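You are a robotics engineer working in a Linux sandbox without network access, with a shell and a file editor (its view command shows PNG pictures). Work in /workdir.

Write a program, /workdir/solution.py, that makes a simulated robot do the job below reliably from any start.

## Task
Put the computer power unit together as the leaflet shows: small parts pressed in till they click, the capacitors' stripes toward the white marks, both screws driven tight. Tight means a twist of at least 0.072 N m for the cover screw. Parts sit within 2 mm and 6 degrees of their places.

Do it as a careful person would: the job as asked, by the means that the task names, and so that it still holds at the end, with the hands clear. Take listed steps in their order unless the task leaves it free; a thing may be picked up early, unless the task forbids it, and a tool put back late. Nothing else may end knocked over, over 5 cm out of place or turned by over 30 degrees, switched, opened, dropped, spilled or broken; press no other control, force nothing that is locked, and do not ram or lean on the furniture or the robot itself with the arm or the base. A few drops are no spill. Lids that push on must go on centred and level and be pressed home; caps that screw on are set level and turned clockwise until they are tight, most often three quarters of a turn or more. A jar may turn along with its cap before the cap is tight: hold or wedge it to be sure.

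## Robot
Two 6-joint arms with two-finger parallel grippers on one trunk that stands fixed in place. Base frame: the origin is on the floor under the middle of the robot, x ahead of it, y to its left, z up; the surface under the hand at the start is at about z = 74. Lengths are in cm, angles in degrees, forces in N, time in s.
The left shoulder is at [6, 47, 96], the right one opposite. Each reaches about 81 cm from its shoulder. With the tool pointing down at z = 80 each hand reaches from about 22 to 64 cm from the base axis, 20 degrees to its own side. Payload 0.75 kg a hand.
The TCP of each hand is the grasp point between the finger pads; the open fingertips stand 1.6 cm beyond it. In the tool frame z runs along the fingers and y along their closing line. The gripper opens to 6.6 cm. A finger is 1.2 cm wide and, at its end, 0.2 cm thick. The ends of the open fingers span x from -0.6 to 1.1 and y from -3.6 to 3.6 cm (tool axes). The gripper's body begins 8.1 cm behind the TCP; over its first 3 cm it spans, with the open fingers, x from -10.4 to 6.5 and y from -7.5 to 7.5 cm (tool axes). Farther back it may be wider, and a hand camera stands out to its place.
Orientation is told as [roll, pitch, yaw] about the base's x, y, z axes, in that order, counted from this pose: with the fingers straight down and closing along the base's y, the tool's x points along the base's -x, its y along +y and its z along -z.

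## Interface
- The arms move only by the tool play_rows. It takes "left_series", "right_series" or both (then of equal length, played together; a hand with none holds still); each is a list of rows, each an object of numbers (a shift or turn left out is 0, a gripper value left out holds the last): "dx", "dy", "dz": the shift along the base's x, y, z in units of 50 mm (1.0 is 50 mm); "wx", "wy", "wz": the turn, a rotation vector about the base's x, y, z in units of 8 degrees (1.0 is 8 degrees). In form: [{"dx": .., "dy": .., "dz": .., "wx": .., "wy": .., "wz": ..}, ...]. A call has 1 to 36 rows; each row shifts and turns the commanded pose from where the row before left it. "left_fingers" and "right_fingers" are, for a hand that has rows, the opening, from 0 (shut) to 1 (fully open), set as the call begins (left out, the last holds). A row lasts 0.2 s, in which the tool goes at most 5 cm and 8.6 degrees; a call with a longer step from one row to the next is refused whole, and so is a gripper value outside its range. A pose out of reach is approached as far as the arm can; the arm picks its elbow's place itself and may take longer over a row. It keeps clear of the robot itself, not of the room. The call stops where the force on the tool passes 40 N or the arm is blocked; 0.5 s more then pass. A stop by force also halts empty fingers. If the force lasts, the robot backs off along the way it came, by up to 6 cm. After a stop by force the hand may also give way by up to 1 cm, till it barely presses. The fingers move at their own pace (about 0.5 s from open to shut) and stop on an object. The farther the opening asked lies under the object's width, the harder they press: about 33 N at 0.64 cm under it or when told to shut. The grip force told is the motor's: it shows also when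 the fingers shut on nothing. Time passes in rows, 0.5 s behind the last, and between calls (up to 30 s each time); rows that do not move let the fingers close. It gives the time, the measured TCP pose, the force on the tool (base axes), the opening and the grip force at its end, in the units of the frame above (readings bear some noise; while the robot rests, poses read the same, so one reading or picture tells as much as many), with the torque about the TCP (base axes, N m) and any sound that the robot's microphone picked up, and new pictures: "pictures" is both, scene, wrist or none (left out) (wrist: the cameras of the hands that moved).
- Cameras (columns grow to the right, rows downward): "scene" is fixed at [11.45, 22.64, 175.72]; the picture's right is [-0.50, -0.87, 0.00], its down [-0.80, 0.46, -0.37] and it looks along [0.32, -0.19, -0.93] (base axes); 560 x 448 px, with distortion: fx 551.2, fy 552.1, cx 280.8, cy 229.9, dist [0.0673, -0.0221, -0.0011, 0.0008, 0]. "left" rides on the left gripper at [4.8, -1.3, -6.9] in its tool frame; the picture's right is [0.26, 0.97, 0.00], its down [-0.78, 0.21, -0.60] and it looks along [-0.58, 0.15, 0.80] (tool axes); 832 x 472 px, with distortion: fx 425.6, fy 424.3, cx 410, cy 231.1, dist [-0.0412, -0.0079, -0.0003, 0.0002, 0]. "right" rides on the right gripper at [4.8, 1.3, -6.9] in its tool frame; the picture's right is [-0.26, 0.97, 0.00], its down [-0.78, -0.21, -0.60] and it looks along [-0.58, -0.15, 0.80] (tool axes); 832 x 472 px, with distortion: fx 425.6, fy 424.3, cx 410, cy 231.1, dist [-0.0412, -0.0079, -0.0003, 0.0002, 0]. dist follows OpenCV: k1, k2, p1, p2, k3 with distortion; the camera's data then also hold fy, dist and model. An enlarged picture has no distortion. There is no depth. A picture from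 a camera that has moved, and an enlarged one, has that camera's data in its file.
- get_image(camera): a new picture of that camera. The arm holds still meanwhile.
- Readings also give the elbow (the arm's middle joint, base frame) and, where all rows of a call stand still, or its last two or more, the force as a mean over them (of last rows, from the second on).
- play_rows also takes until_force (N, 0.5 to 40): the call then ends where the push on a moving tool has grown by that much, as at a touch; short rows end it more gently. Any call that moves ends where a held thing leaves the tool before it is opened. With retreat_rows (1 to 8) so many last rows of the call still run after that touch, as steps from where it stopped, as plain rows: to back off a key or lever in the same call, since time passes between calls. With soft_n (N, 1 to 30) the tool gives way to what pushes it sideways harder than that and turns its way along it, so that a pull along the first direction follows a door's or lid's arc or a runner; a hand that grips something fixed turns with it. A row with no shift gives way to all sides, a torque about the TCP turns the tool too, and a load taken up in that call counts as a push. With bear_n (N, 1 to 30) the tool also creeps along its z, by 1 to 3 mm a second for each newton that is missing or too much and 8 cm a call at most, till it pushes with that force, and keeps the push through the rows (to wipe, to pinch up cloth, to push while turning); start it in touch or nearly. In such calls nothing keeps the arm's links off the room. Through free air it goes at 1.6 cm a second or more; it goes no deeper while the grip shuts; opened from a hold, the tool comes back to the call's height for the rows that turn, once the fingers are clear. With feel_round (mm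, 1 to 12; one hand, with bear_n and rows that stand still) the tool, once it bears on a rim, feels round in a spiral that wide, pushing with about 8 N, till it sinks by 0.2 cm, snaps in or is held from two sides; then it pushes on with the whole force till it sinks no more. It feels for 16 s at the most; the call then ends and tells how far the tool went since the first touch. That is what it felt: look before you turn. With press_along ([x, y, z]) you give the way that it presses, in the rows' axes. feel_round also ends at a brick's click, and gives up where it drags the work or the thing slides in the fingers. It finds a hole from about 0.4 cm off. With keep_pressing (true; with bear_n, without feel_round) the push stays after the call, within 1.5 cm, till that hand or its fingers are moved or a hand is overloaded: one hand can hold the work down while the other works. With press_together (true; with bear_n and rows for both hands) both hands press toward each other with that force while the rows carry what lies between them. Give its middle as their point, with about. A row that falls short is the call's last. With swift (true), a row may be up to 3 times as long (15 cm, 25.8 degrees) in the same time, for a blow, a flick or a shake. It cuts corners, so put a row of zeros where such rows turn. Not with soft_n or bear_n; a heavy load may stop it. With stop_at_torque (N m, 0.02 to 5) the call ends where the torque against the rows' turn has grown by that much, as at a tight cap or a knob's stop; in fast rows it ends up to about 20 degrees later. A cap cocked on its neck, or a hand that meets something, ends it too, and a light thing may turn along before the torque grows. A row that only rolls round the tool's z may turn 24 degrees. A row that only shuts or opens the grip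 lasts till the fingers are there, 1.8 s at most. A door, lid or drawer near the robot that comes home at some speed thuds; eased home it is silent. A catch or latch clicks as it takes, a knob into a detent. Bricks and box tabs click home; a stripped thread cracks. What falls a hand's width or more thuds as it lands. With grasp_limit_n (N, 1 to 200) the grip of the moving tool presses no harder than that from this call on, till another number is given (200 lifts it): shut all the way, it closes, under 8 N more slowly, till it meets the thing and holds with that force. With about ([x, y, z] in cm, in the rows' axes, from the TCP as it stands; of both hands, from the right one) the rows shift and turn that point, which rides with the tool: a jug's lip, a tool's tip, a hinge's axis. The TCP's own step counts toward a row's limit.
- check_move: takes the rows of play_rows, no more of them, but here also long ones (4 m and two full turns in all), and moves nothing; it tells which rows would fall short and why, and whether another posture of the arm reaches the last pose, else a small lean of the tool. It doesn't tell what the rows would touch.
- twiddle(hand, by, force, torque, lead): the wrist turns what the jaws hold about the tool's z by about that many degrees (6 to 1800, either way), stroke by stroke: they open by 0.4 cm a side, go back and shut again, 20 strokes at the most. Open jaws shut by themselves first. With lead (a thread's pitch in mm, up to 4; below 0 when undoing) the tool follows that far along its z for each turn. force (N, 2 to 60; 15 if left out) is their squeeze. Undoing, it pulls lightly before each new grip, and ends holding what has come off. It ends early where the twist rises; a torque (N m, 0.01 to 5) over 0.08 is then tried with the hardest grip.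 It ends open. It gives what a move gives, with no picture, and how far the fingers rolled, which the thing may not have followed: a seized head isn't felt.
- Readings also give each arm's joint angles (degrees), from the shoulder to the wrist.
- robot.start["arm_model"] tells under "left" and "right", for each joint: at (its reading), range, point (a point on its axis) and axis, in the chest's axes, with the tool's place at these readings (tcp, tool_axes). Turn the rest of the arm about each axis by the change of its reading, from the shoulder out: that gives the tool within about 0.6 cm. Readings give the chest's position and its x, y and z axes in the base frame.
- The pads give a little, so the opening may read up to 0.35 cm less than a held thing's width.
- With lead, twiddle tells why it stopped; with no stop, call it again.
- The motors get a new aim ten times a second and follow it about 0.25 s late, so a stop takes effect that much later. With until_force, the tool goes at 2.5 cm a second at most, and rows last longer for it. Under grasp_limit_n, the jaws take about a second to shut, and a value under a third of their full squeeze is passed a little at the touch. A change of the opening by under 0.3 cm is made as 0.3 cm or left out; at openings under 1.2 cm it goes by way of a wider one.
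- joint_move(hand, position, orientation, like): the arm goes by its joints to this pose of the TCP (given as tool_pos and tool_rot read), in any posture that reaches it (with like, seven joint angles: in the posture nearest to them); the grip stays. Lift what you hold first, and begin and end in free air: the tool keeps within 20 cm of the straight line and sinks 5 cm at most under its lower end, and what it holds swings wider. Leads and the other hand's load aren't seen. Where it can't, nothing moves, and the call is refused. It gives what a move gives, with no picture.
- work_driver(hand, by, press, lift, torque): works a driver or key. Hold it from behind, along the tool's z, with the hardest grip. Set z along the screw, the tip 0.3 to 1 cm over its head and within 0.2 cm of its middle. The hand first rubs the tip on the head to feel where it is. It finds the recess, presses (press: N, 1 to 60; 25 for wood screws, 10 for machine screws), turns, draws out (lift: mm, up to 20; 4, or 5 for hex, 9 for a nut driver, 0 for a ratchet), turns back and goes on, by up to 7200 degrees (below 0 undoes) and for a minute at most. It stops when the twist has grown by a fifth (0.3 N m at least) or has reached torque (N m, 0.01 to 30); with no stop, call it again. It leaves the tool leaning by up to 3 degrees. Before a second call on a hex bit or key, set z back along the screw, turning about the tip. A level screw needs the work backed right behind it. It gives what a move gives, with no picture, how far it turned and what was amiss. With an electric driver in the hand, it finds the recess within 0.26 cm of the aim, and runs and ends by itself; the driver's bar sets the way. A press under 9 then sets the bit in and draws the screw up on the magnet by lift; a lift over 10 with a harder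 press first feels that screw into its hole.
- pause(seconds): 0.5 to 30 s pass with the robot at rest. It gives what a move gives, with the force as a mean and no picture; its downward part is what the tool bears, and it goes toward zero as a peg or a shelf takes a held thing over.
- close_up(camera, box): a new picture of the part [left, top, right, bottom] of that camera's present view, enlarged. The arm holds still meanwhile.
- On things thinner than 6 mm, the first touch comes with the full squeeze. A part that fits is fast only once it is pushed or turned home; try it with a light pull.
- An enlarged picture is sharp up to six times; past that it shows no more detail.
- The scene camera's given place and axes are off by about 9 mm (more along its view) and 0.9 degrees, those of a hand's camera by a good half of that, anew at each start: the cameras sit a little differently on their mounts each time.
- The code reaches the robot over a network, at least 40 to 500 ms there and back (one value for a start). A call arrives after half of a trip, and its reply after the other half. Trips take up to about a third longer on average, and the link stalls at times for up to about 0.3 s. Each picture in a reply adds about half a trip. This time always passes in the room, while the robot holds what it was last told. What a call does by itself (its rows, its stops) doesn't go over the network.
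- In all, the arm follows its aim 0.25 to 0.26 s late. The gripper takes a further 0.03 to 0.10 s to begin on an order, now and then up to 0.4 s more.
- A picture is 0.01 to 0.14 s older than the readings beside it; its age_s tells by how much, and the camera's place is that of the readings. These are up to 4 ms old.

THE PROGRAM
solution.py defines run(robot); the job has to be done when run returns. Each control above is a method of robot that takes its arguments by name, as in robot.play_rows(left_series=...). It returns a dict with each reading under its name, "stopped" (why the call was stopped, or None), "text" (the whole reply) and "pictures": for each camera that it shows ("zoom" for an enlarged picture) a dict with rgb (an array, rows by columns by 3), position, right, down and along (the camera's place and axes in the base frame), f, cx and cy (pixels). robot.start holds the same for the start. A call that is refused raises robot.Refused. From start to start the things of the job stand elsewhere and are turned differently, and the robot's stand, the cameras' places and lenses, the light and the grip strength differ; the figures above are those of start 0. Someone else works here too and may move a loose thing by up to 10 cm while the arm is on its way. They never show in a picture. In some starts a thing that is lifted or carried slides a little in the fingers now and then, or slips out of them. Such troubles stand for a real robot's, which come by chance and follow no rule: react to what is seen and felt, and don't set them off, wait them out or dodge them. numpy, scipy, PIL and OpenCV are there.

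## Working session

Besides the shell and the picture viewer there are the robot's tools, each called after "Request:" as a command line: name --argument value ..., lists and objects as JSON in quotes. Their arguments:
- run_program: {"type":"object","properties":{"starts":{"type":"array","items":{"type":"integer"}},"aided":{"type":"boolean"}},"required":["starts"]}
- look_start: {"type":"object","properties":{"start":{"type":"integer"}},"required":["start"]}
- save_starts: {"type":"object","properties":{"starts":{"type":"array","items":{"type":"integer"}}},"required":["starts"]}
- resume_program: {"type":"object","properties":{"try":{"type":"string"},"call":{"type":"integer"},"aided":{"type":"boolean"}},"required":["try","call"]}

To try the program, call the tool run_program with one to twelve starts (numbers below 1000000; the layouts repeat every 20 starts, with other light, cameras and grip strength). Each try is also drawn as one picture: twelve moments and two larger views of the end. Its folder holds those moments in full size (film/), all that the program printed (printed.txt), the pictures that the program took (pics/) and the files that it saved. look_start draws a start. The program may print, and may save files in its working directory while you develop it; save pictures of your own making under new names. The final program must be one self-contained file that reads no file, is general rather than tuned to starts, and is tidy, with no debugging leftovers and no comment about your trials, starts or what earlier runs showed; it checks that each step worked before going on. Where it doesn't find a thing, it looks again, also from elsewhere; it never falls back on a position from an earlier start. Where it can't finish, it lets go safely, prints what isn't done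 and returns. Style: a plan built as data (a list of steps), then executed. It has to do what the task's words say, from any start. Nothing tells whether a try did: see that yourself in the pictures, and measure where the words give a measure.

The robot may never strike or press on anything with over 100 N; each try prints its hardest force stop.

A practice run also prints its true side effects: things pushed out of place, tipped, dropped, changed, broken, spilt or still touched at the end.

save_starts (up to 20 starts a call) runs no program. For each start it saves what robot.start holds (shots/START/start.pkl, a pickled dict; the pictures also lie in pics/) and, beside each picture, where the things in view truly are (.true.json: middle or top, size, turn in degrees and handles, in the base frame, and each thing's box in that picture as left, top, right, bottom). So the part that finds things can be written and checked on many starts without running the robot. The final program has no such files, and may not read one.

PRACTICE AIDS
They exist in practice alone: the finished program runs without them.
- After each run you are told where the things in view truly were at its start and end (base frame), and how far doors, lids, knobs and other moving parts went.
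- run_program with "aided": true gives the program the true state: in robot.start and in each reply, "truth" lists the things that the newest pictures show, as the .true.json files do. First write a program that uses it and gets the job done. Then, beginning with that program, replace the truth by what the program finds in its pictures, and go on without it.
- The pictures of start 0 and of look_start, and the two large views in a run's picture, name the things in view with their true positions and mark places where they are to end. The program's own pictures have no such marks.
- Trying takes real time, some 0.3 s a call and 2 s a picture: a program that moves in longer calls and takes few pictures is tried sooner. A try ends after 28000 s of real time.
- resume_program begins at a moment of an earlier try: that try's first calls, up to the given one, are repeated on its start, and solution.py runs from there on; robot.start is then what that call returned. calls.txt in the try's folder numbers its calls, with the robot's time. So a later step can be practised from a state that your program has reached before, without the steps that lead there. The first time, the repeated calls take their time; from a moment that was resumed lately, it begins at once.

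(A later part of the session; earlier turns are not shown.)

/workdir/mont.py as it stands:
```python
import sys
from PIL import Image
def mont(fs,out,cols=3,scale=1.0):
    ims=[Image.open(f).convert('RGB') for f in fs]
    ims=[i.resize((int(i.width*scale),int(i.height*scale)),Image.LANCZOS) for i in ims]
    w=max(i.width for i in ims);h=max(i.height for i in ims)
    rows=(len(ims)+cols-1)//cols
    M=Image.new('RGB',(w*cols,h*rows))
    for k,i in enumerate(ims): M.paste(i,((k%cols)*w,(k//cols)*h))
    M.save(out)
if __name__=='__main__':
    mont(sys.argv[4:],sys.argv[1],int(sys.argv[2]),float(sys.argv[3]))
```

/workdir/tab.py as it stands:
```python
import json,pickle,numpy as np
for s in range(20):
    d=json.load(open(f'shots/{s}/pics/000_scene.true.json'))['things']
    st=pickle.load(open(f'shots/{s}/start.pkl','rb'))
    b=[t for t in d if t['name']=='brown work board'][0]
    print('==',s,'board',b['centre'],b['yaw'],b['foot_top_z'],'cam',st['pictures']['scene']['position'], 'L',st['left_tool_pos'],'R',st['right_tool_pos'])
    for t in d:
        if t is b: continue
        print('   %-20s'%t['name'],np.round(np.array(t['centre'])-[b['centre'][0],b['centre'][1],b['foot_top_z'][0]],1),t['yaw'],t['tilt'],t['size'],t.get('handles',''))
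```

View /workdir/v/a.png

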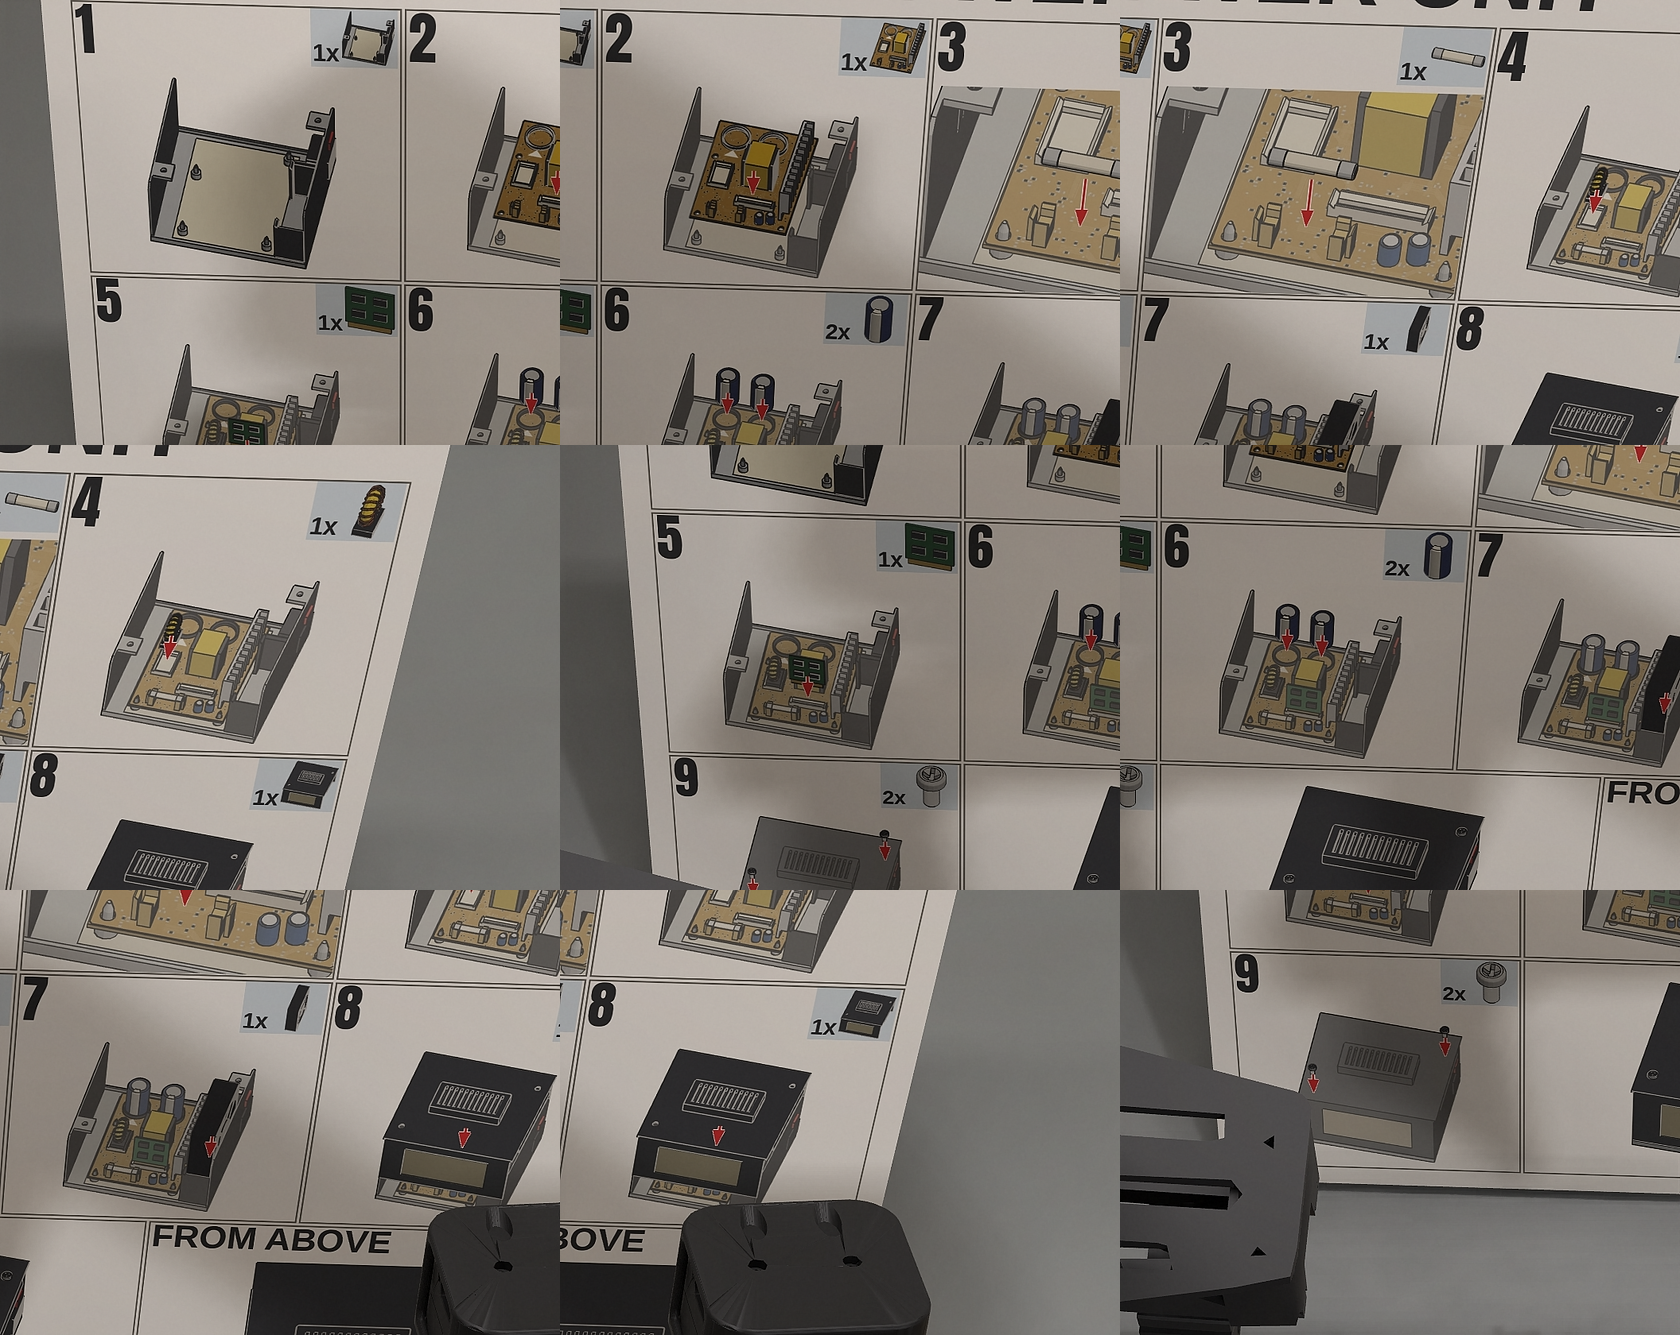

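View /workdir/v/b.png

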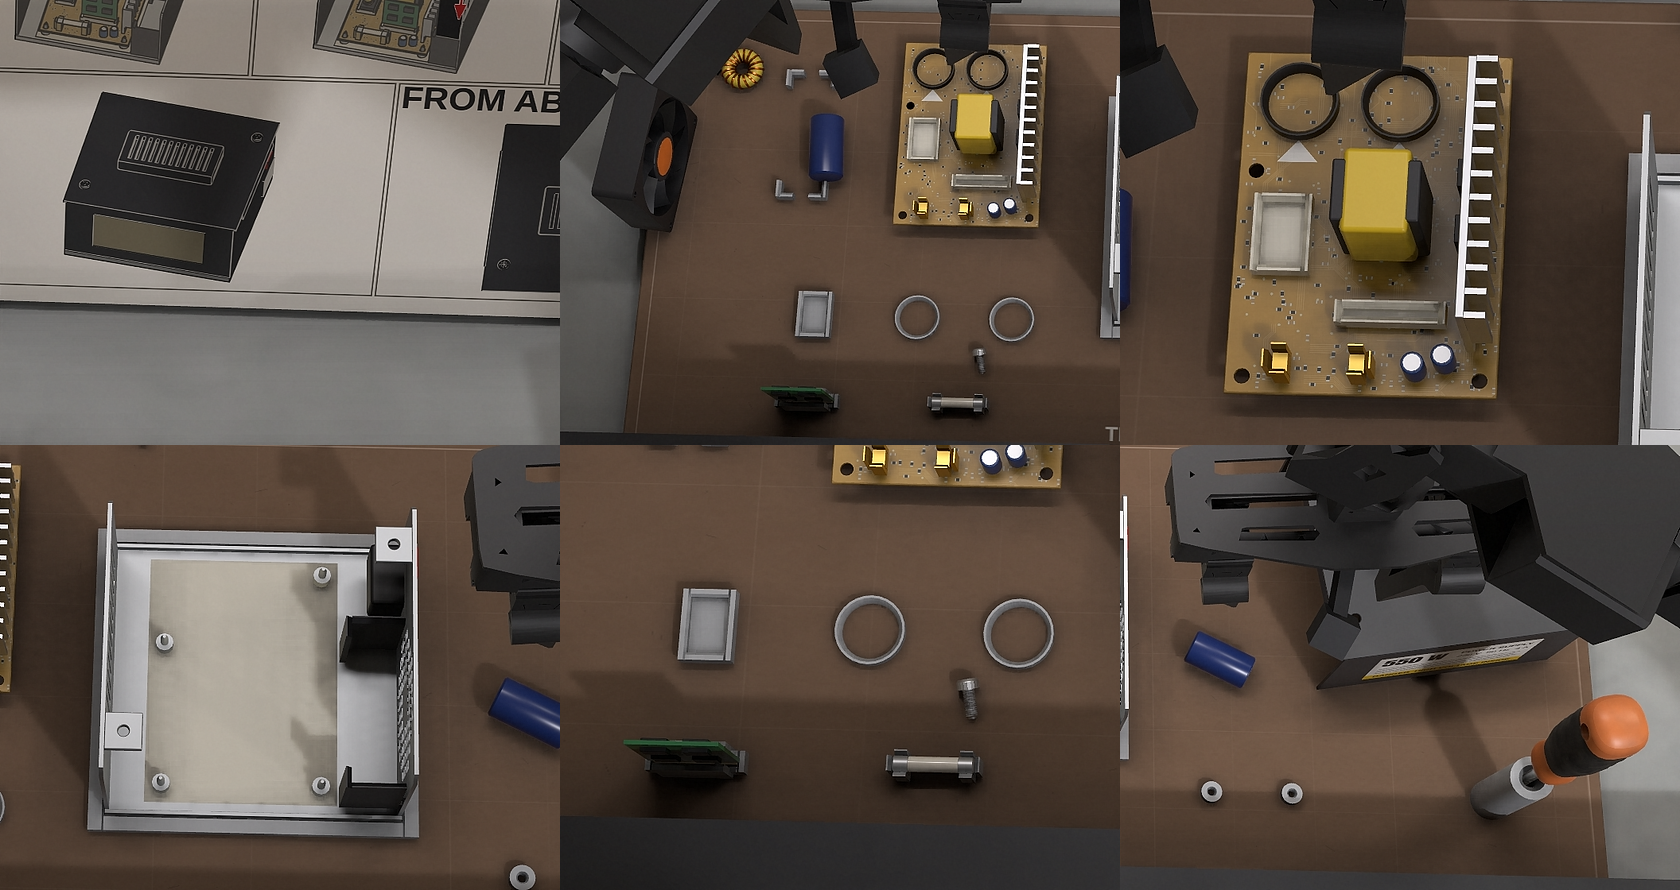

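View /workdir/runs/004_start1/film.png

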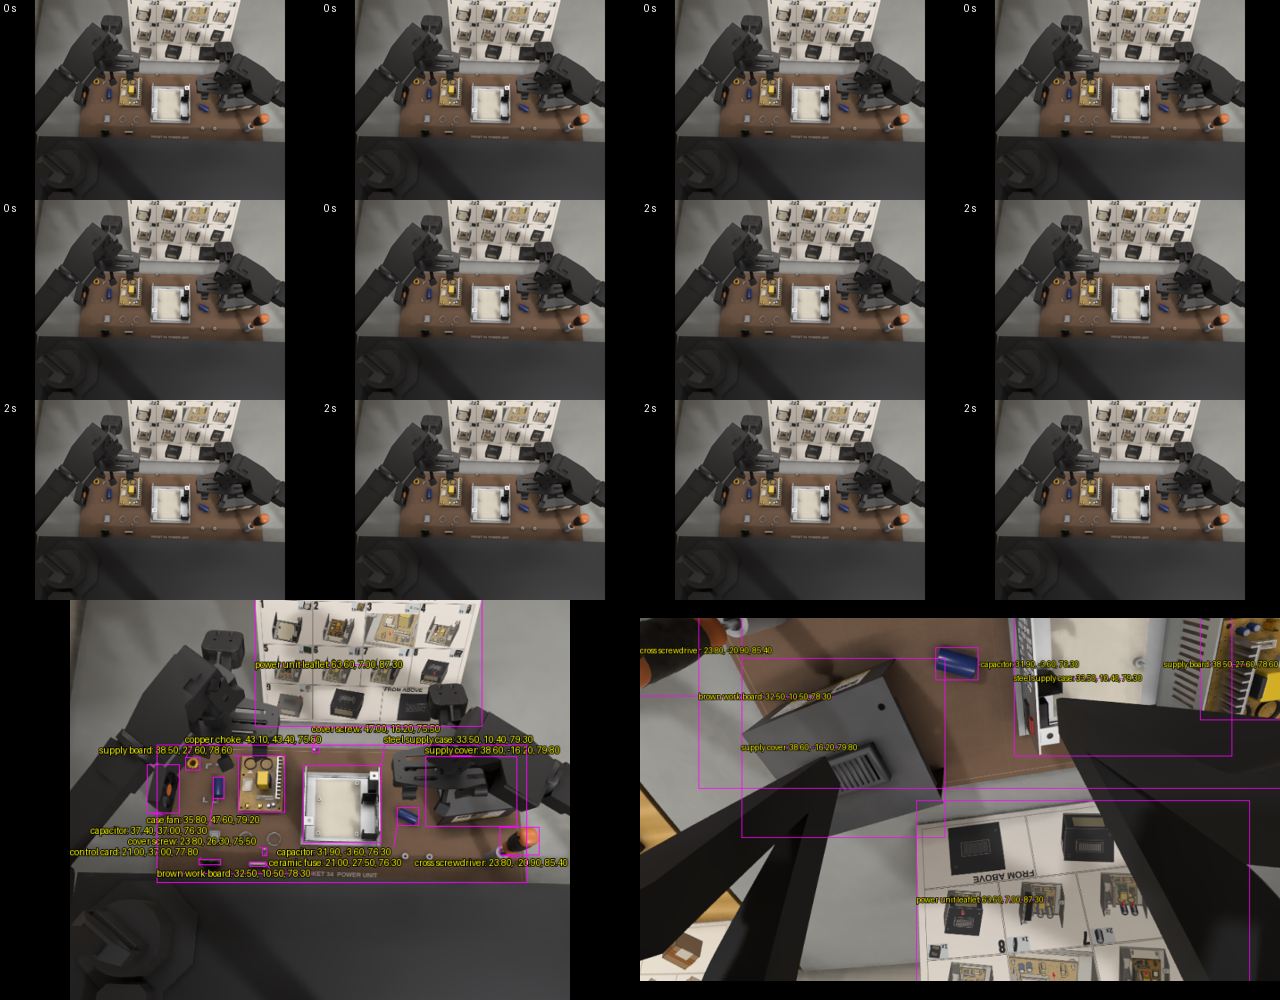

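```bash
cd /workdir
cat > solution.py <<'E'
import numpy as np, time
from scipy.spatial.transform import Rotation as Ro
def row(d=(0,0,0),w=(0,0,0)):
    return dict(dx=d[0]/5,dy=d[1]/5,dz=d[2]/5,wx=w[0]/8,wy=w[1]/8,wz=w[2]/8)
def run(robot):
    def show(tag,r):
        print(tag,r['time'],r['left_tool_pos'],r['left_tool_rot'],r['left_force'],r['left_gripper_width'],r['left_joint angles'],r['stopped'])
    show('start',robot.start)
    def mv(d=(0,0,0),w=(0,0,0),n=1,z=0,**k):
        r=robot.play_rows(left_series=[row(np.array(d)/n,np.array(w)/n)]*n+[row()]*z,**k); show(f'{d} {w}',r); return r
    r=mv((0,0,0)); print(r['text'])
    mv((0,0,0))
    mv((3,0,-20),n=8,pictures='both')
    mv((0,0,0)); mv((0,0,0))
    for i in range(8): mv((0.1,0,0))
    for i in range(8): mv((-0.1,0,0))
    for i in range(6): mv((0,0.1,0))
    for i in range(6): mv((0,-0.1,0))
    for i in range(6): mv((0,0,0.1))
    for i in range(6): mv((0,0,-0.1))
    for i in range(4): mv(w=(0,0,1))
    for i in range(4): mv(w=(0,0,-1))
    for i in range(4): mv(w=(0,1,0))
    for i in range(4): mv(w=(0,-1,0))
    mv(left_fingers=0.5,z=3,pictures='wrist')
    r=mv(left_fingers=0.0,z=3,pictures='both')
    print(r['text'])
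    robot.close_up(camera='left',box=[310,100,510,213])
E
```

```text
(no output)
```

Request:
run_program --starts '[1]'

```text
start 1: the program ran to its end; ended at 54 s after 64 calls; force stops 0; side effects: none; picture: runs/005_start1/film.png
truly, at the start (base frame, cm): supply board middle [38.5, 27.6, 78.6], turned -90.0 degrees; case fan middle [35.8, 47.6, 79.2], turned 83.0 degrees; supply cover middle [38.6, -16.2, 79.8], turned -81.0 degrees; ceramic fuse middle [21.0, 27.5, 76.3], turned -90.0 degrees; copper choke middle [43.1, 43.4, 75.8], turned -118.0 degrees; control card middle [21.0, 37.0, 77.8], turned -90.0 degrees; capacitor middle [31.9, -3.6, 76.3], turned -26.0 degrees; capacitor middle [37.4, 37.0, 76.3], turned 93.0 degrees; cover screw middle [23.8, 26.3, 75.5], turned 138.0 degrees; cover screw middle [47.0, 16.2, 75.5], turned -18.0 degrees; cross screwdriver middle [23.8, -20.9, 85.4], turned -114.0 degrees; steel supply case middle [33.5, 10.4, 79.3], turned -90.0 degrees; brown work board middle [32.5, 10.5, 78.3], turned -90.0 degrees; power unit leaflet middle [63.6, 7.0, 87.3], turned -91.0 degrees
truly, at the end (base frame, cm): supply board middle [38.5, 27.6, 78.6], turned -90.0 degrees; case fan middle [35.8, 47.6, 79.2], turned 83.0 degrees; supply cover middle [38.6, -16.2, 79.8], turned -81.0 degrees; ceramic fuse middle [21.0, 27.5, 76.3], turned -90.0 degrees; copper choke middle [43.1, 43.4, 75.8], turned -118.0 degrees; control card middle [21.0, 37.0, 77.8], turned -90.0 degrees; capacitor middle [31.9, -3.6, 76.3], turned -26.0 degrees; capacitor middle [37.4, 37.0, 76.3], turned 93.0 degrees; cover screw middle [23.8, 26.3, 75.5], turned 138.0 degrees; cover screw middle [47.0, 16.2, 75.5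], turned -18.0 degrees; steel supply case middle [33.5, 10.4, 79.3], turned -90.0 degrees; brown work board middle [32.5, 10.5, 78.3], turned -90.0 degrees; cross screwdriver middle [23.8, -20.9, 85.4], turned -114.0 degrees; power unit leaflet middle [63.6, 7.0, 87.3], turned -91.0 degrees
 0, -1) 42.3 [34.68, 27.56, 91.03] [0.8, 0.7, 2.4] [2.4, -2.1, 0.3] 6.6 [34.3, 5.3, 0.0, 113.3, -0.2, 62.5, 36.7] None
(0, 0, 0) (0, 0, -1) 43.1 [34.72, 27.48, 90.93] [0.6, 0.5, 1.1] [3.0, -2.7, 0.8] 6.6 [34.3, 5.3, 0.0, 113.4, -0.1, 62.1, 35.4] None
(0, 0, 0) (0, 0, -1) 43.9 [34.67, 27.47, 90.93] [0.5, 0.7, 0.3] [3.5, -2.9, 1.1] 6.6 [34.3, 5.3, 0.0, 113.5, 0.0, 62.2, 34.5] None
(0, 0, 0) (0, 1, 0) 44.8 [34.32, 27.56, 90.94] [0.8, 1.7, -0.1] [-7.5, 5.1, -0.1] 6.6 [34.3, 5.3, 0.0, 113.5, 0.3, 63.2, 34.0] None
(0, 0, 0) (0, 1, 0) 45.5 [34.25, 27.52, 90.96] [0.6, 2.6, -0.2] [-8.2, 4.3, -0.5] 6.6 [34.0, 5.6, 0.0, 113.0, 1.1, 64.0, 33.3] None
(0, 0, 0) (0, 1, 0) 46.4 [34.26, 27.5, 91.0] [0.7, 3.6, -0.2] [-7.7, 3.9, -1.1] 6.6 [33.8, 6.1, 0.0, 112.3, 1.6, 65.0, 32.9] None
(0, 0, 0) (0, 1, 0) 47.2 [34.28, 27.43, 90.93] [0.8, 4.5, 0.0] [-8.7, 3.8, -0.5] 6.6 [33.6, 6.8, 0.0, 111.6, 2.1, 65.9, 32.6] None
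(0, 0, 0) (0, -1, 0) 48.0 [34.41, 27.3, 90.93] [0.5, 4.1, 0.0] [0.1, -1.3, 0.0] 6.6 [33.6, 6.8, 0.0, 111.6, 2.1, 65.3, 32.6] None
(0, 0, 0) (0, -1, 0) 48.9 [34.71, 27.44, 90.87] [0.8, 3.2, 0.0] [7.9, -4.1, -0.4] 6.6 [33.6, 6.8, 0.0, 111.7, 1.3, 64.7, 32.9] None
(0, 0, 0) (0, -1, 0) 49.9 [34.72, 27.55, 90.8] [0.7, 2.4, 0.1] [9.8, -3.6, -0.7] 6.6 [33.7, 6.3, 0.0, 112.4, 0.8, 63.7, 33.4] None
(0, 0, 0) (0, -1, 0) 50.7 [34.71, 27.53, 90.76] [0.6, 1.6, 0.2] [8.0, -4.7, -0.6] 6.6 [33.9, 5.9, 0.0, 113.0, 0.5, 62.8, 33.9] None
(0, 0, 0) (0, 0, 0) 52.3 [34.69, 27.5, 90.81] [0.8, 1.2, 0.0] [8.8, -4.4, -2.0] 3.3 [34.2, 5.8, 0.0, 113.1, 0.1, 62.6, 34.1] None
(0, 0, 0) (0, 0, 0) 53.9 [34.63, 27.45, 90.79] [0.7, 1.3, 0.0] [5.4, -3.9, -0.9] 0.0 [34.2, 5.7, 0.0, 113.2, 0.2, 62.6, 34.1] None
time: 53.9
left_tool_pos: [34.63, 27.45, 90.79]
left_tool_rot: [0.7, 1.3, 0.0]
left_force: [5.4, -3.9, -0.9]
left_mean force: [6.14, -3.83, -1.09]
left_moment: [0.1, 0.01, -0.01]
left_gripper_width: 0.0
left_finger_force: 25.7
left_joint angles: [34.2, 5.7, 0.0, 113.2, 0.2, 62.6, 34.1]
left_elbow: [13.41, 42.0, 125.31]
right_tool_pos: [28.61, -3.0, 104.79]
right_tool_rot: [-1.1, 0.9, 0.5]
right_force: [-0.7, 0.2, -0.4]
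right_mean force: [-0.14, 0.01, 0.18]
right_moment: [-0.05, 0.01, -0.04]
right_gripper_width: 6.6
right_finger_force: 0.1
right_joint angles: [62.7, 31.1, 0.0, 47.2, 0.3, 103.1, 62.2]
right_elbow: [15.41, -28.69, 118.6]
left joints allow a turn about the tool's z of: [210.0, -140.0]
chest position: [0.02, -0.0, 96.01]
chest axes: [[1.0, 0.0, 0.0], [0.0, 1.0, 0.0], [0.0, 0.0, 1.0]]
```

```bash
cd /workdir; cat runs/005*/printed.txt | cut -c1-220; ls runs/005*/pics
```

```text
start 0.0 [31.78, 27.3, 110.99] [0.7, 0.8, 0.0] [0.7, 0.1, 0.0] 6.6 [37.4, -5.3, 0.0, 86.5, 0.0, 99.8, 37.3] None
(0, 0, 0) (0, 0, 0) 0.8 [31.82, 27.35, 110.99] [0.8, 0.7, 0.0] [0.6, 0.3, -0.7] 6.6 [37.4, -5.3, 0.0, 86.5, -0.2, 99.8, 37.3] None
time: 0.8
left_tool_pos: [31.82, 27.35, 110.99]
left_tool_rot: [0.8, 0.7, 0.0]
left_force: [0.6, 0.3, -0.7]
left_mean force: [0.4, 0.26, -0.02]
left_moment: [-0.05, 0.0, -0.06]
left_gripper_width: 6.6
left_finger_force: 0.0
left_joint angles: [37.4, -5.3, 0.0, 86.5, -0.2, 99.8, 37.3]
left_elbow: [8.51, 45.1, 126.39]
right_tool_pos: [28.55, -2.97, 104.82]
right_tool_rot: [-1.1, 0.8, 0.6]
right_force: [0.8, 2.3, 1.3]
right_mean force: [0.87, 2.76, 1.35]
right_moment: [-0.17, -0.02, -0.02]
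right_gripper_width: 6.6
right_finger_force: 0.0
right_joint angles: [62.8, 31.1, 0.0, 47.1, 0.3, 103.2, 62.2]
right_elbow: [15.41, -28.69, 118.6]
left joints allow a turn about the tool's z of: [210.0, -130.0]
chest position: [0.02, -0.0, 96.01]
chest axes: [[1.0, 0.0, 0.0], [0.0, 1.0, 0.0], [0.0, 0.0, 1.0]]
(0, 0, 0) (0, 0, 0) 1.6 [31.82, 27.34, 110.99] [0.8, 0.7, 0.0] [1.2, 0.7, -0.1] 6.6 [37.4, -5.3, 0.0, 86.5, -0.2, 99.8, 37.3] None
(3, 0, -20) (0, 0, 0) 3.8 [34.61, 27.29, 91.44] [0.4, 0.3, -0.1] [0.7, -1.5, 3.8] 6.6 [34.7, 4.7, 0.0, 113.1, -0.2, 62.7, 34.6] None
(0, 0, 0) (0, 0, 0) 4.7 [34.63, 27.29, 91.38] [0.4, 0.3, -0.1] [0.1, -1.6, 3.2] 6.6 [34.6, 4.7, 0.0, 113.2, -0.2, 62.6, 34.6] None
(0, 0, 0) (0, 0, 0) 5.5 [34.63, 27.3, 91.37] [0.4, 0.3, -0.1] [0.1, -1.4, 4.0] 6.6 [34.6, 4.7, 0.0, 113.2, -0.2, 62.6, 34.6] None
(0.1, 0, 0) (0, 0, 0) 6.3 [34.59, 27.31, 91.26] [0.5, 0.5, -0.1] [-2.2, -0.3, 3.1] 6.6 [34.6, 4.9, 0.0, 113.2, -0.2, 62.6, 34.6] None
(0.1, 0, 0) (0, 0, 0) 7.1 [34.62, 27.37, 91.19] [0.6, 0.6, -0.1] [-4.0, 0.9, 1.8] 6.6 [34.5, 5.1, 0.0, 113.2, -0.2, 62.6, 34.5] None
(0.1, 0, 0) (0, 0, 0) 8.0 [34.64, 27.42, 91.06] [0.7, 0.7, -0.1] [-5.4, 2.0, 0.3] 6.6 [34.5, 5.3, 0.0, 113.2, -0.2, 62.6, 34.4] None
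(0.1, 0, 0) (0, 0, 0) 8.8 [34.7, 27.49, 91.0] [0.8, 0.8, -0.1] [-6.9, 2.6, -0.2] 6.6 [34.3, 5.4, 0.0, 113.2, -0.2, 62.6, 34.2] None
(0.1, 0, 0) (0, 0, 0) 9.6 [34.73, 27.49, 91.0] [0.8, 0.8, -0.1] [-7.5, 4.2, -1.4] 6.6 [34.3, 5.4, 0.0, 113.1, -0.2, 62.6, 34.2] None
(0.1, 0, 0) (0, 0, 0) 10.4 [34.87, 27.52, 90.99] [0.8, 0.8, -0.1] [-7.0, 4.5, -0.3] 6.6 [34.1, 5.6, 0.0, 112.9, -0.2, 62.7, 34.1] None
(0.1, 0, 0) (0, 0, 0) 11.2 [34.88, 27.5, 90.93] [0.8, 0.9, -0.1] [-7.0, 3.5, -0.5] 6.6 [34.1, 5.7, 0.0, 112.8, -0.2, 62.7, 34.1] None
(0.1, 0, 0) (0, 0, 0) 12.0 [35.01, 27.49, 90.96] [0.8, 0.8, -0.1] [-7.6, 4.0, -1.0] 6.6 [34.0, 5.8, 0.0, 112.6, -0.2, 62.7, 34.0] None
(-0.1, 0, 0) (0, 0, 0) 12.8 [35.02, 27.49, 90.97] [0.8, 0.8, -0.1] [-6.6, 3.1, -0.4] 6.6 [34.0, 5.8, 0.0, 112.6, -0.2, 62.7, 34.0] None
(-0.1, 0, 0) (0, 0, 0) 13.6 [35.03, 27.49, 90.98] [0.8, 0.8, -0.1] [-2.6, 2.0, -1.3] 6.6 [34.0, 5.9, 0.0, 112.6, -0.2, 62.7, 34.0] None
(-0.1, 0, 0) (0, 0, 0) 14.3 [35.03, 27.48, 90.98] [0.7, 0.8, -0.1] [-0.9, 0.3, 0.4] 6.6 [34.0, 5.9, 0.0, 112.6, -0.2, 62.7, 34.0] None
(-0.1, 0, 0) (0, 0, 0) 15.1 [35.03, 27.48, 90.98] [0.7, 0.8, -0.1] [0.9, -0.7, -0.3] 6.6 [34.0, 5.9, 0.0, 112.6, -0.2, 62.7, 34.0] None
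(-0.1, 0, 0) (0, 0, 0) 15.9 [35.03, 27.48, 90.98] [0.8, 0.8, -0.1] [4.7, -2.2, 0.3] 6.6 [34.0, 5.9, 0.0, 112.6, -0.2, 62.7, 34.0] None
(-0.1, 0, 0) (0, 0, 0) 16.7 [34.97, 27.52, 90.92] [0.8, 0.9, -0.1] [7.9, -4.1, 0.5] 6.6 [34.0, 5.8, 0.0, 112.7, -0.2, 62.7, 34.0] None
(-0.1, 0, 0) (0, 0, 0) 17.5 [34.93, 27.51, 90.9] [0.8, 0.9, 0.1] [6.8, -2.0, 0.8] 6.6 [34.0, 5.8, 0.0, 112.8, -0.2, 62.6, 34.1] None
(-0.1, 0, 0) (0, 0, 0) 18.3 [34.79, 27.51, 90.82] [0.9, 1.0, 0.0] [8.3, -3.9, -0.1] 6.6 [34.2, 5.8, 0.0, 113.0, -0.2, 62.6, 34.2] None
(0, 0.1, 0) (0, 0, 0) 19.1 [34.71, 27.56, 90.74] [1.0, 1.1, 0.0] [8.0, -5.0, -1.6] 6.6 [34.2, 5.8, 0.0, 113.2, -0.2, 62.6, 34.2] None
(0, 0.1, 0) (0, 0, 0) 19.9 [34.67, 27.58, 90.7] [1.0, 1.2, 0.0] [7.8, -4.9, -1.2] 6.6 [34.2, 5.8, 0.0, 113.3, -0.2, 62.5, 34.2] None
(0, 0.1, 0) (0, 0, 0) 20.7 [34.67, 27.6, 90.65] [1.0, 1.1, 0.0] [7.7, -5.7, -1.5] 6.6 [34.2, 5.8, 0.0, 113.4, -0.2, 62.4, 34.2] None
(0, 0.1, 0) (0, 0, 0) 21.5 [34.6, 27.65, 90.61] [1.0, 1.2, 0.0] [7.2, -7.3, -0.7] 6.6 [34.2, 5.7, 0.0, 113.5, -0.2, 62.3, 34.2] None
(0, 0.1, 0) (0, 0, 0) 22.2 [34.52, 27.7, 90.67] [1.0, 1.2, -0.1] [6.8, -6.5, -1.5] 6.6 [34.1, 5.5, 0.0, 113.8, -0.2, 62.3, 34.1] None
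(0, 0.1, 0) (0, 0, 0) 23.0 [34.58, 27.8, 90.71] [0.9, 1.1, -0.1] [7.2, -7.0, -1.7] 6.6 [34.0, 5.4, 0.0, 113.8, -0.2, 62.3, 33.9] None
(0, -0.1, 0) (0, 0, 0) 23.8 [34.57, 27.81, 90.71] [0.9, 1.1, -0.1] [3.9, -3.2, -2.6] 6.6 [34.0, 5.4, 0.0, 113.8, -0.2, 62.3, 33.9] None
(0, -0.1, 0) (0, 0, 0) 24.6 [34.57, 27.81, 90.72] [0.9, 1.1, -0.1] [4.9, -3.4, -2.4] 6.6 [34.0, 5.4, 0.0, 113.8, -0.2, 62.3, 33.9] None
(0, -0.1, 0) (0, 0, 0) 25.4 [34.57, 27.81, 90.72] [0.9, 1.1, -0.1] [1.6, -0.1, -1.6] 6.6 [34.0, 5.4, 0.0, 113.8, -0.1, 62.3, 33.9] None
(0, -0.1, 0) (0, 0, 0) 26.2 [34.54, 27.83, 90.73] [1.0, 1.2, -0.1] [-0.8, 0.5, -3.0] 6.6 [34.0, 5.4, 0.0, 113.8, -0.1, 62.4, 33.9] None
(0, -0.1, 0) (0, 0, 0) 27.0 [34.54, 27.81, 90.73] [1.0, 1.2, 0.1] [-0.9, 1.9, -1.8] 6.6 [34.0, 5.3, 0.0, 113.8, -0.1, 62.4, 34.1] None
(0, -0.1, 0) (0, 0, 0) 27.8 [34.48, 27.73, 90.7] [1.0, 1.2, 0.0] [-2.0, 3.6, -2.4] 6.6 [34.2, 5.3, 0.0, 113.8, -0.1, 62.4, 34.2] None
(0, 0, 0.1) (0, 0, 0) 28.6 [34.46, 27.74, 90.72] [1.0, 1.2, 0.1] [-2.6, 2.8, -3.2] 6.6 [34.2, 5.3, 0.0, 113.8, -0.1, 62.5, 34.2] None
(0, 0, 0.1) (0, 0, 0) 29.4 [34.44, 27.75, 90.82] [1.1, 1.4, 0.1] [-2.8, 1.9, -3.6] 6.6 [34.2, 5.3, 0.0, 113.7, -0.1, 62.8, 34.2] None
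(0, 0, 0.1) (0, 0, 0) 30.2 [34.39, 27.78, 90.85] [1.2, 1.5, 0.1] [-1.7, 1.5, -4.3] 6.6 [34.2, 5.3, 0.0, 113.6, -0.1, 63.0, 34.2] None
(0, 0, 0.1) (0, 0, 0) 30.9 [34.4, 27.77, 90.86] [1.2, 1.5, 0.1] [-1.2, 2.7, -3.7] 6.6 [34.2, 5.3, 0.0, 113.6, -0.1, 63.0, 34.2] None
(0, 0, 0.1) (0, 0, 0) 31.7 [34.33, 27.8, 90.88] [1.3, 1.7, 0.1] [-0.5, 0.9, -5.6] 6.6 [34.2, 5.3, 0.0, 113.6, -0.1, 63.3, 34.3] None
(0, 0, 0.1) (0, 0, 0) 32.5 [34.42, 27.76, 90.99] [1.3, 1.6, 0.1] [0.2, 1.5, -5.8] 6.6 [34.2, 5.3, 0.0, 113.3, -0.1, 63.5, 34.3] None
(0, 0, -0.1) (0, 0, 0) 33.3 [34.43, 27.75, 91.01] [1.3, 1.6, 0.1] [-0.5, 1.5, -3.8] 6.6 [34.2, 5.3, 0.0, 113.3, -0.1, 63.5, 34.3] None
(0, 0, -0.1) (0, 0, 0) 34.1 [34.48, 27.71, 91.02] [1.2, 1.4, 0.0] [-2.3, 2.5, -2.0] 6.6 [34.2, 5.3, 0.0, 113.3, -0.1, 63.3, 34.3] None
(0, 0, -0.1) (0, 0, 0) 34.9 [34.55, 27.67, 91.02] [1.0, 1.3, 0.0] [-0.3, 1.2, -1.5] 6.6 [34.2, 5.3, 0.0, 113.2, -0.1, 63.2, 34.3] None
(0, 0, -0.1) (0, 0, 0) 35.8 [34.55, 27.66, 91.03] [1.0, 1.2, 0.0] [0.0, 1.2, -1.2] 6.6 [34.2, 5.3, 0.0, 113.2, -0.1, 63.1, 34.3] None
(0, 0, -0.1) (0, 0, 0) 36.6 [34.6, 27.6, 91.04] [0.9, 1.1, 0.0] [1.4, 0.0, 0.0] 6.6 [34.2, 5.3, 0.0, 113.2, -0.1, 62.9, 34.3] None
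(0, 0, -0.1) (0, 0, 0) 37.4 [34.71, 27.52, 91.02] [0.7, 0.7, 0.0] [2.9, -1.3, 2.1] 6.6 [34.2, 5.3, 0.0, 113.2, -0.1, 62.5, 34.3] None
(0, 0, 0) (0, 0, 1) 38.1 [34.75, 27.49, 91.01] [0.7, 0.6, 1.1] [4.1, -1.6, 1.2] 6.6 [34.3, 5.3, 0.0, 113.2, -0.2, 62.4, 35.5] None
(0, 0, 0) (0, 0, 1) 38.9 [34.71, 27.51, 91.0] [0.8, 0.6, 1.4] [1.3, -0.7, 0.4] 6.6 [34.3, 5.3, 0.0, 113.3, -0.3, 62.5, 35.8] None
(0, 0, 0) (0, 0, 1) 39.9 [34.6, 27.46, 91.03] [0.6, 0.9, 2.9] [1.5, -1.6, 0.5] 6.6 [34.3, 5.3, 0.0, 113.3, 0.1, 62.6, 37.1] None
(0, 0, 0) (0, 0, 1) 40.7 [34.73, 27.45, 91.01] [0.6, 0.5, 3.7] [4.2, -3.0, 1.5] 6.6 [34.3, 5.3, 0.0, 113.3, -0.1, 62.3, 37.9] None
(0, 0, 0) (0, 0, -1) 41.5 [34.66, 27.52, 91.03] [0.7, 0.8, 3.4] [0.7, -0.8, 0.8] 6.6 [34.3, 5.3, 0.0, 113.3, -0.1, 62.5, 37.7] None
(0, 0, 0) (0, 0, -1) 42.3 [34.68, 27.56, 91.03] [0.8, 0.7, 2.4] [2.4, -2.1, 0.3] 6.6 [34.3, 5.3, 0.0, 113.3, -0.2, 62.5, 36.7] None
(0, 0, 0) (0, 0, -1) 43.1 [34.72, 27.48, 90.93] [0.6, 0.5, 1.1] [3.0, -2.7, 0.8] 6.6 [34.3, 5.3, 0.0, 113.4, -0.1, 62.1, 35.4] None
(0, 0, 0) (0, 0, -1) 43.9 [34.67, 27.47, 90.93] [0.5, 0.7, 0.3] [3.5, -2.9, 1.1] 6.6 [34.3, 5.3, 0.0, 113.5, 0.0, 62.2, 34.5] None
(0, 0, 0) (0, 1, 0) 44.8 [34.32, 27.56, 90.94] [0.8, 1.7, -0.1] [-7.5, 5.1, -0.1] 6.6 [34.3, 5.3, 0.0, 113.5, 0.3, 63.2, 34.0] None
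(0, 0, 0) (0, 1, 0) 45.5 [34.25, 27.52, 90.96] [0.6, 2.6, -0.2] [-8.2, 4.3, -0.5] 6.6 [34.0, 5.6, 0.0, 113.0, 1.1, 64.0, 33.3] None
(0, 0, 0) (0, 1, 0) 46.4 [34.26, 27.5, 91.0] [0.7, 3.6, -0.2] [-7.7, 3.9, -1.1] 6.6 [33.8, 6.1, 0.0, 112.3, 1.6, 65.0, 32.9] None
(0, 0, 0) (0, 1, 0) 47.2 [34.28, 27.43, 90.93] [0.8, 4.5, 0.0] [-8.7, 3.8, -0.5] 6.6 [33.6, 6.8, 0.0, 111.6, 2.1, 65.9, 32.6] None
(0, 0, 0) (0, -1, 0) 48.0 [34.41, 27.3, 90.93] [0.5, 4.1, 0.0] [0.1, -1.3, 0.0] 6.6 [33.6, 6.8, 0.0, 111.6, 2.1, 65.3, 32.6] None
(0, 0, 0) (0, -1, 0) 48.9 [34.71, 27.44, 90.87] [0.8, 3.2, 0.0] [7.9, -4.1, -0.4] 6.6 [33.6, 6.8, 0.0, 111.7, 1.3, 64.7, 32.9] None
(0, 0, 0) (0, -1, 0) 49.9 [34.72, 27.55, 90.8] [0.7, 2.4, 0.1] [9.8, -3.6, -0.7] 6.6 [33.7, 6.3, 0.0, 112.4, 0.8, 63.7, 33.4] None
(0, 0, 0) (0, -1, 0) 50.7 [34.71, 27.53, 90.76] [0.6, 1.6, 0.2] [8.0, -4.7, -0.6] 6.6 [33.9, 5.9, 0.0, 113.0, 0.5, 62.8, 33.9] None
(0, 0, 0) (0, 0, 0) 52.3 [34.69, 27.5, 90.81] [0.8, 1.2, 0.0] [8.8, -4.4, -2.0] 3.3 [34.2, 5.8, 0.0, 113.1, 0.1, 62.6, 34.1] None
(0, 0, 0) (0, 0, 0) 53.9 [34.63, 27.45, 90.79] [0.7, 1.3, 0.0] [5.4, -3.9, -0.9] 0.0 [34.2, 5.7, 0.0, 113.2, 0.2, 62.6, 34.1] None
time: 53.9
left_tool_pos: [34.63, 27.45, 90.79]
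left_tool_rot: [0.7, 1.3, 0.0]
left_force: [5.4, -3.9, -0.9]
left_mean force: [6.14, -3.83, -1.09]
left_moment: [0.1, 0.01, -0.01]
left_gripper_width: 0.0
left_finger_force: 25.7
left_joint angles: [34.2, 5.7, 0.0, 113.2, 0.2, 62.6, 34.1]
left_elbow: [13.41, 42.0, 125.31]
right_tool_pos: [28.61, -3.0, 104.79]
right_tool_rot: [-1.1, 0.9, 0.5]
right_force: [-0.7, 0.2, -0.4]
right_mean force: [-0.14, 0.01, 0.18]
right_moment: [-0.05, 0.01, -0.04]
right_gripper_width: 6.6
right_finger_force: 0.1
right_joint angles: [62.7, 31.1, 0.0, 47.2, 0.3, 103.1, 62.2]
right_elbow: [15.41, -28.69, 118.6]
left joints allow a turn about the tool's z of: [210.0, -140.0]
chest position: [0.02, -0.0, 96.01]
chest axes: [[1.0, 0.0, 0.0], [0.0, 1.0, 0.0], [0.0, 0.0, 1.0]]
000_left.json
000_left.png
000_right.json
000_right.png
000_scene.json
000_scene.png
003_left.json
003_left.png
003_scene.json
003_scene.png
070_left.json
070_left.png
071_left.json
071_left.png
071_scene.json
071_scene.png
072_zoom.json
072_zoom.png
```

```bash
cd /workdir; P=runs/005_start1/pics; python3 mont.py v/a.png 2 1 $P/003_left.png $P/070_left.png $P/071_left.png $P/072_zoom.png
```

```text
(no output)
```

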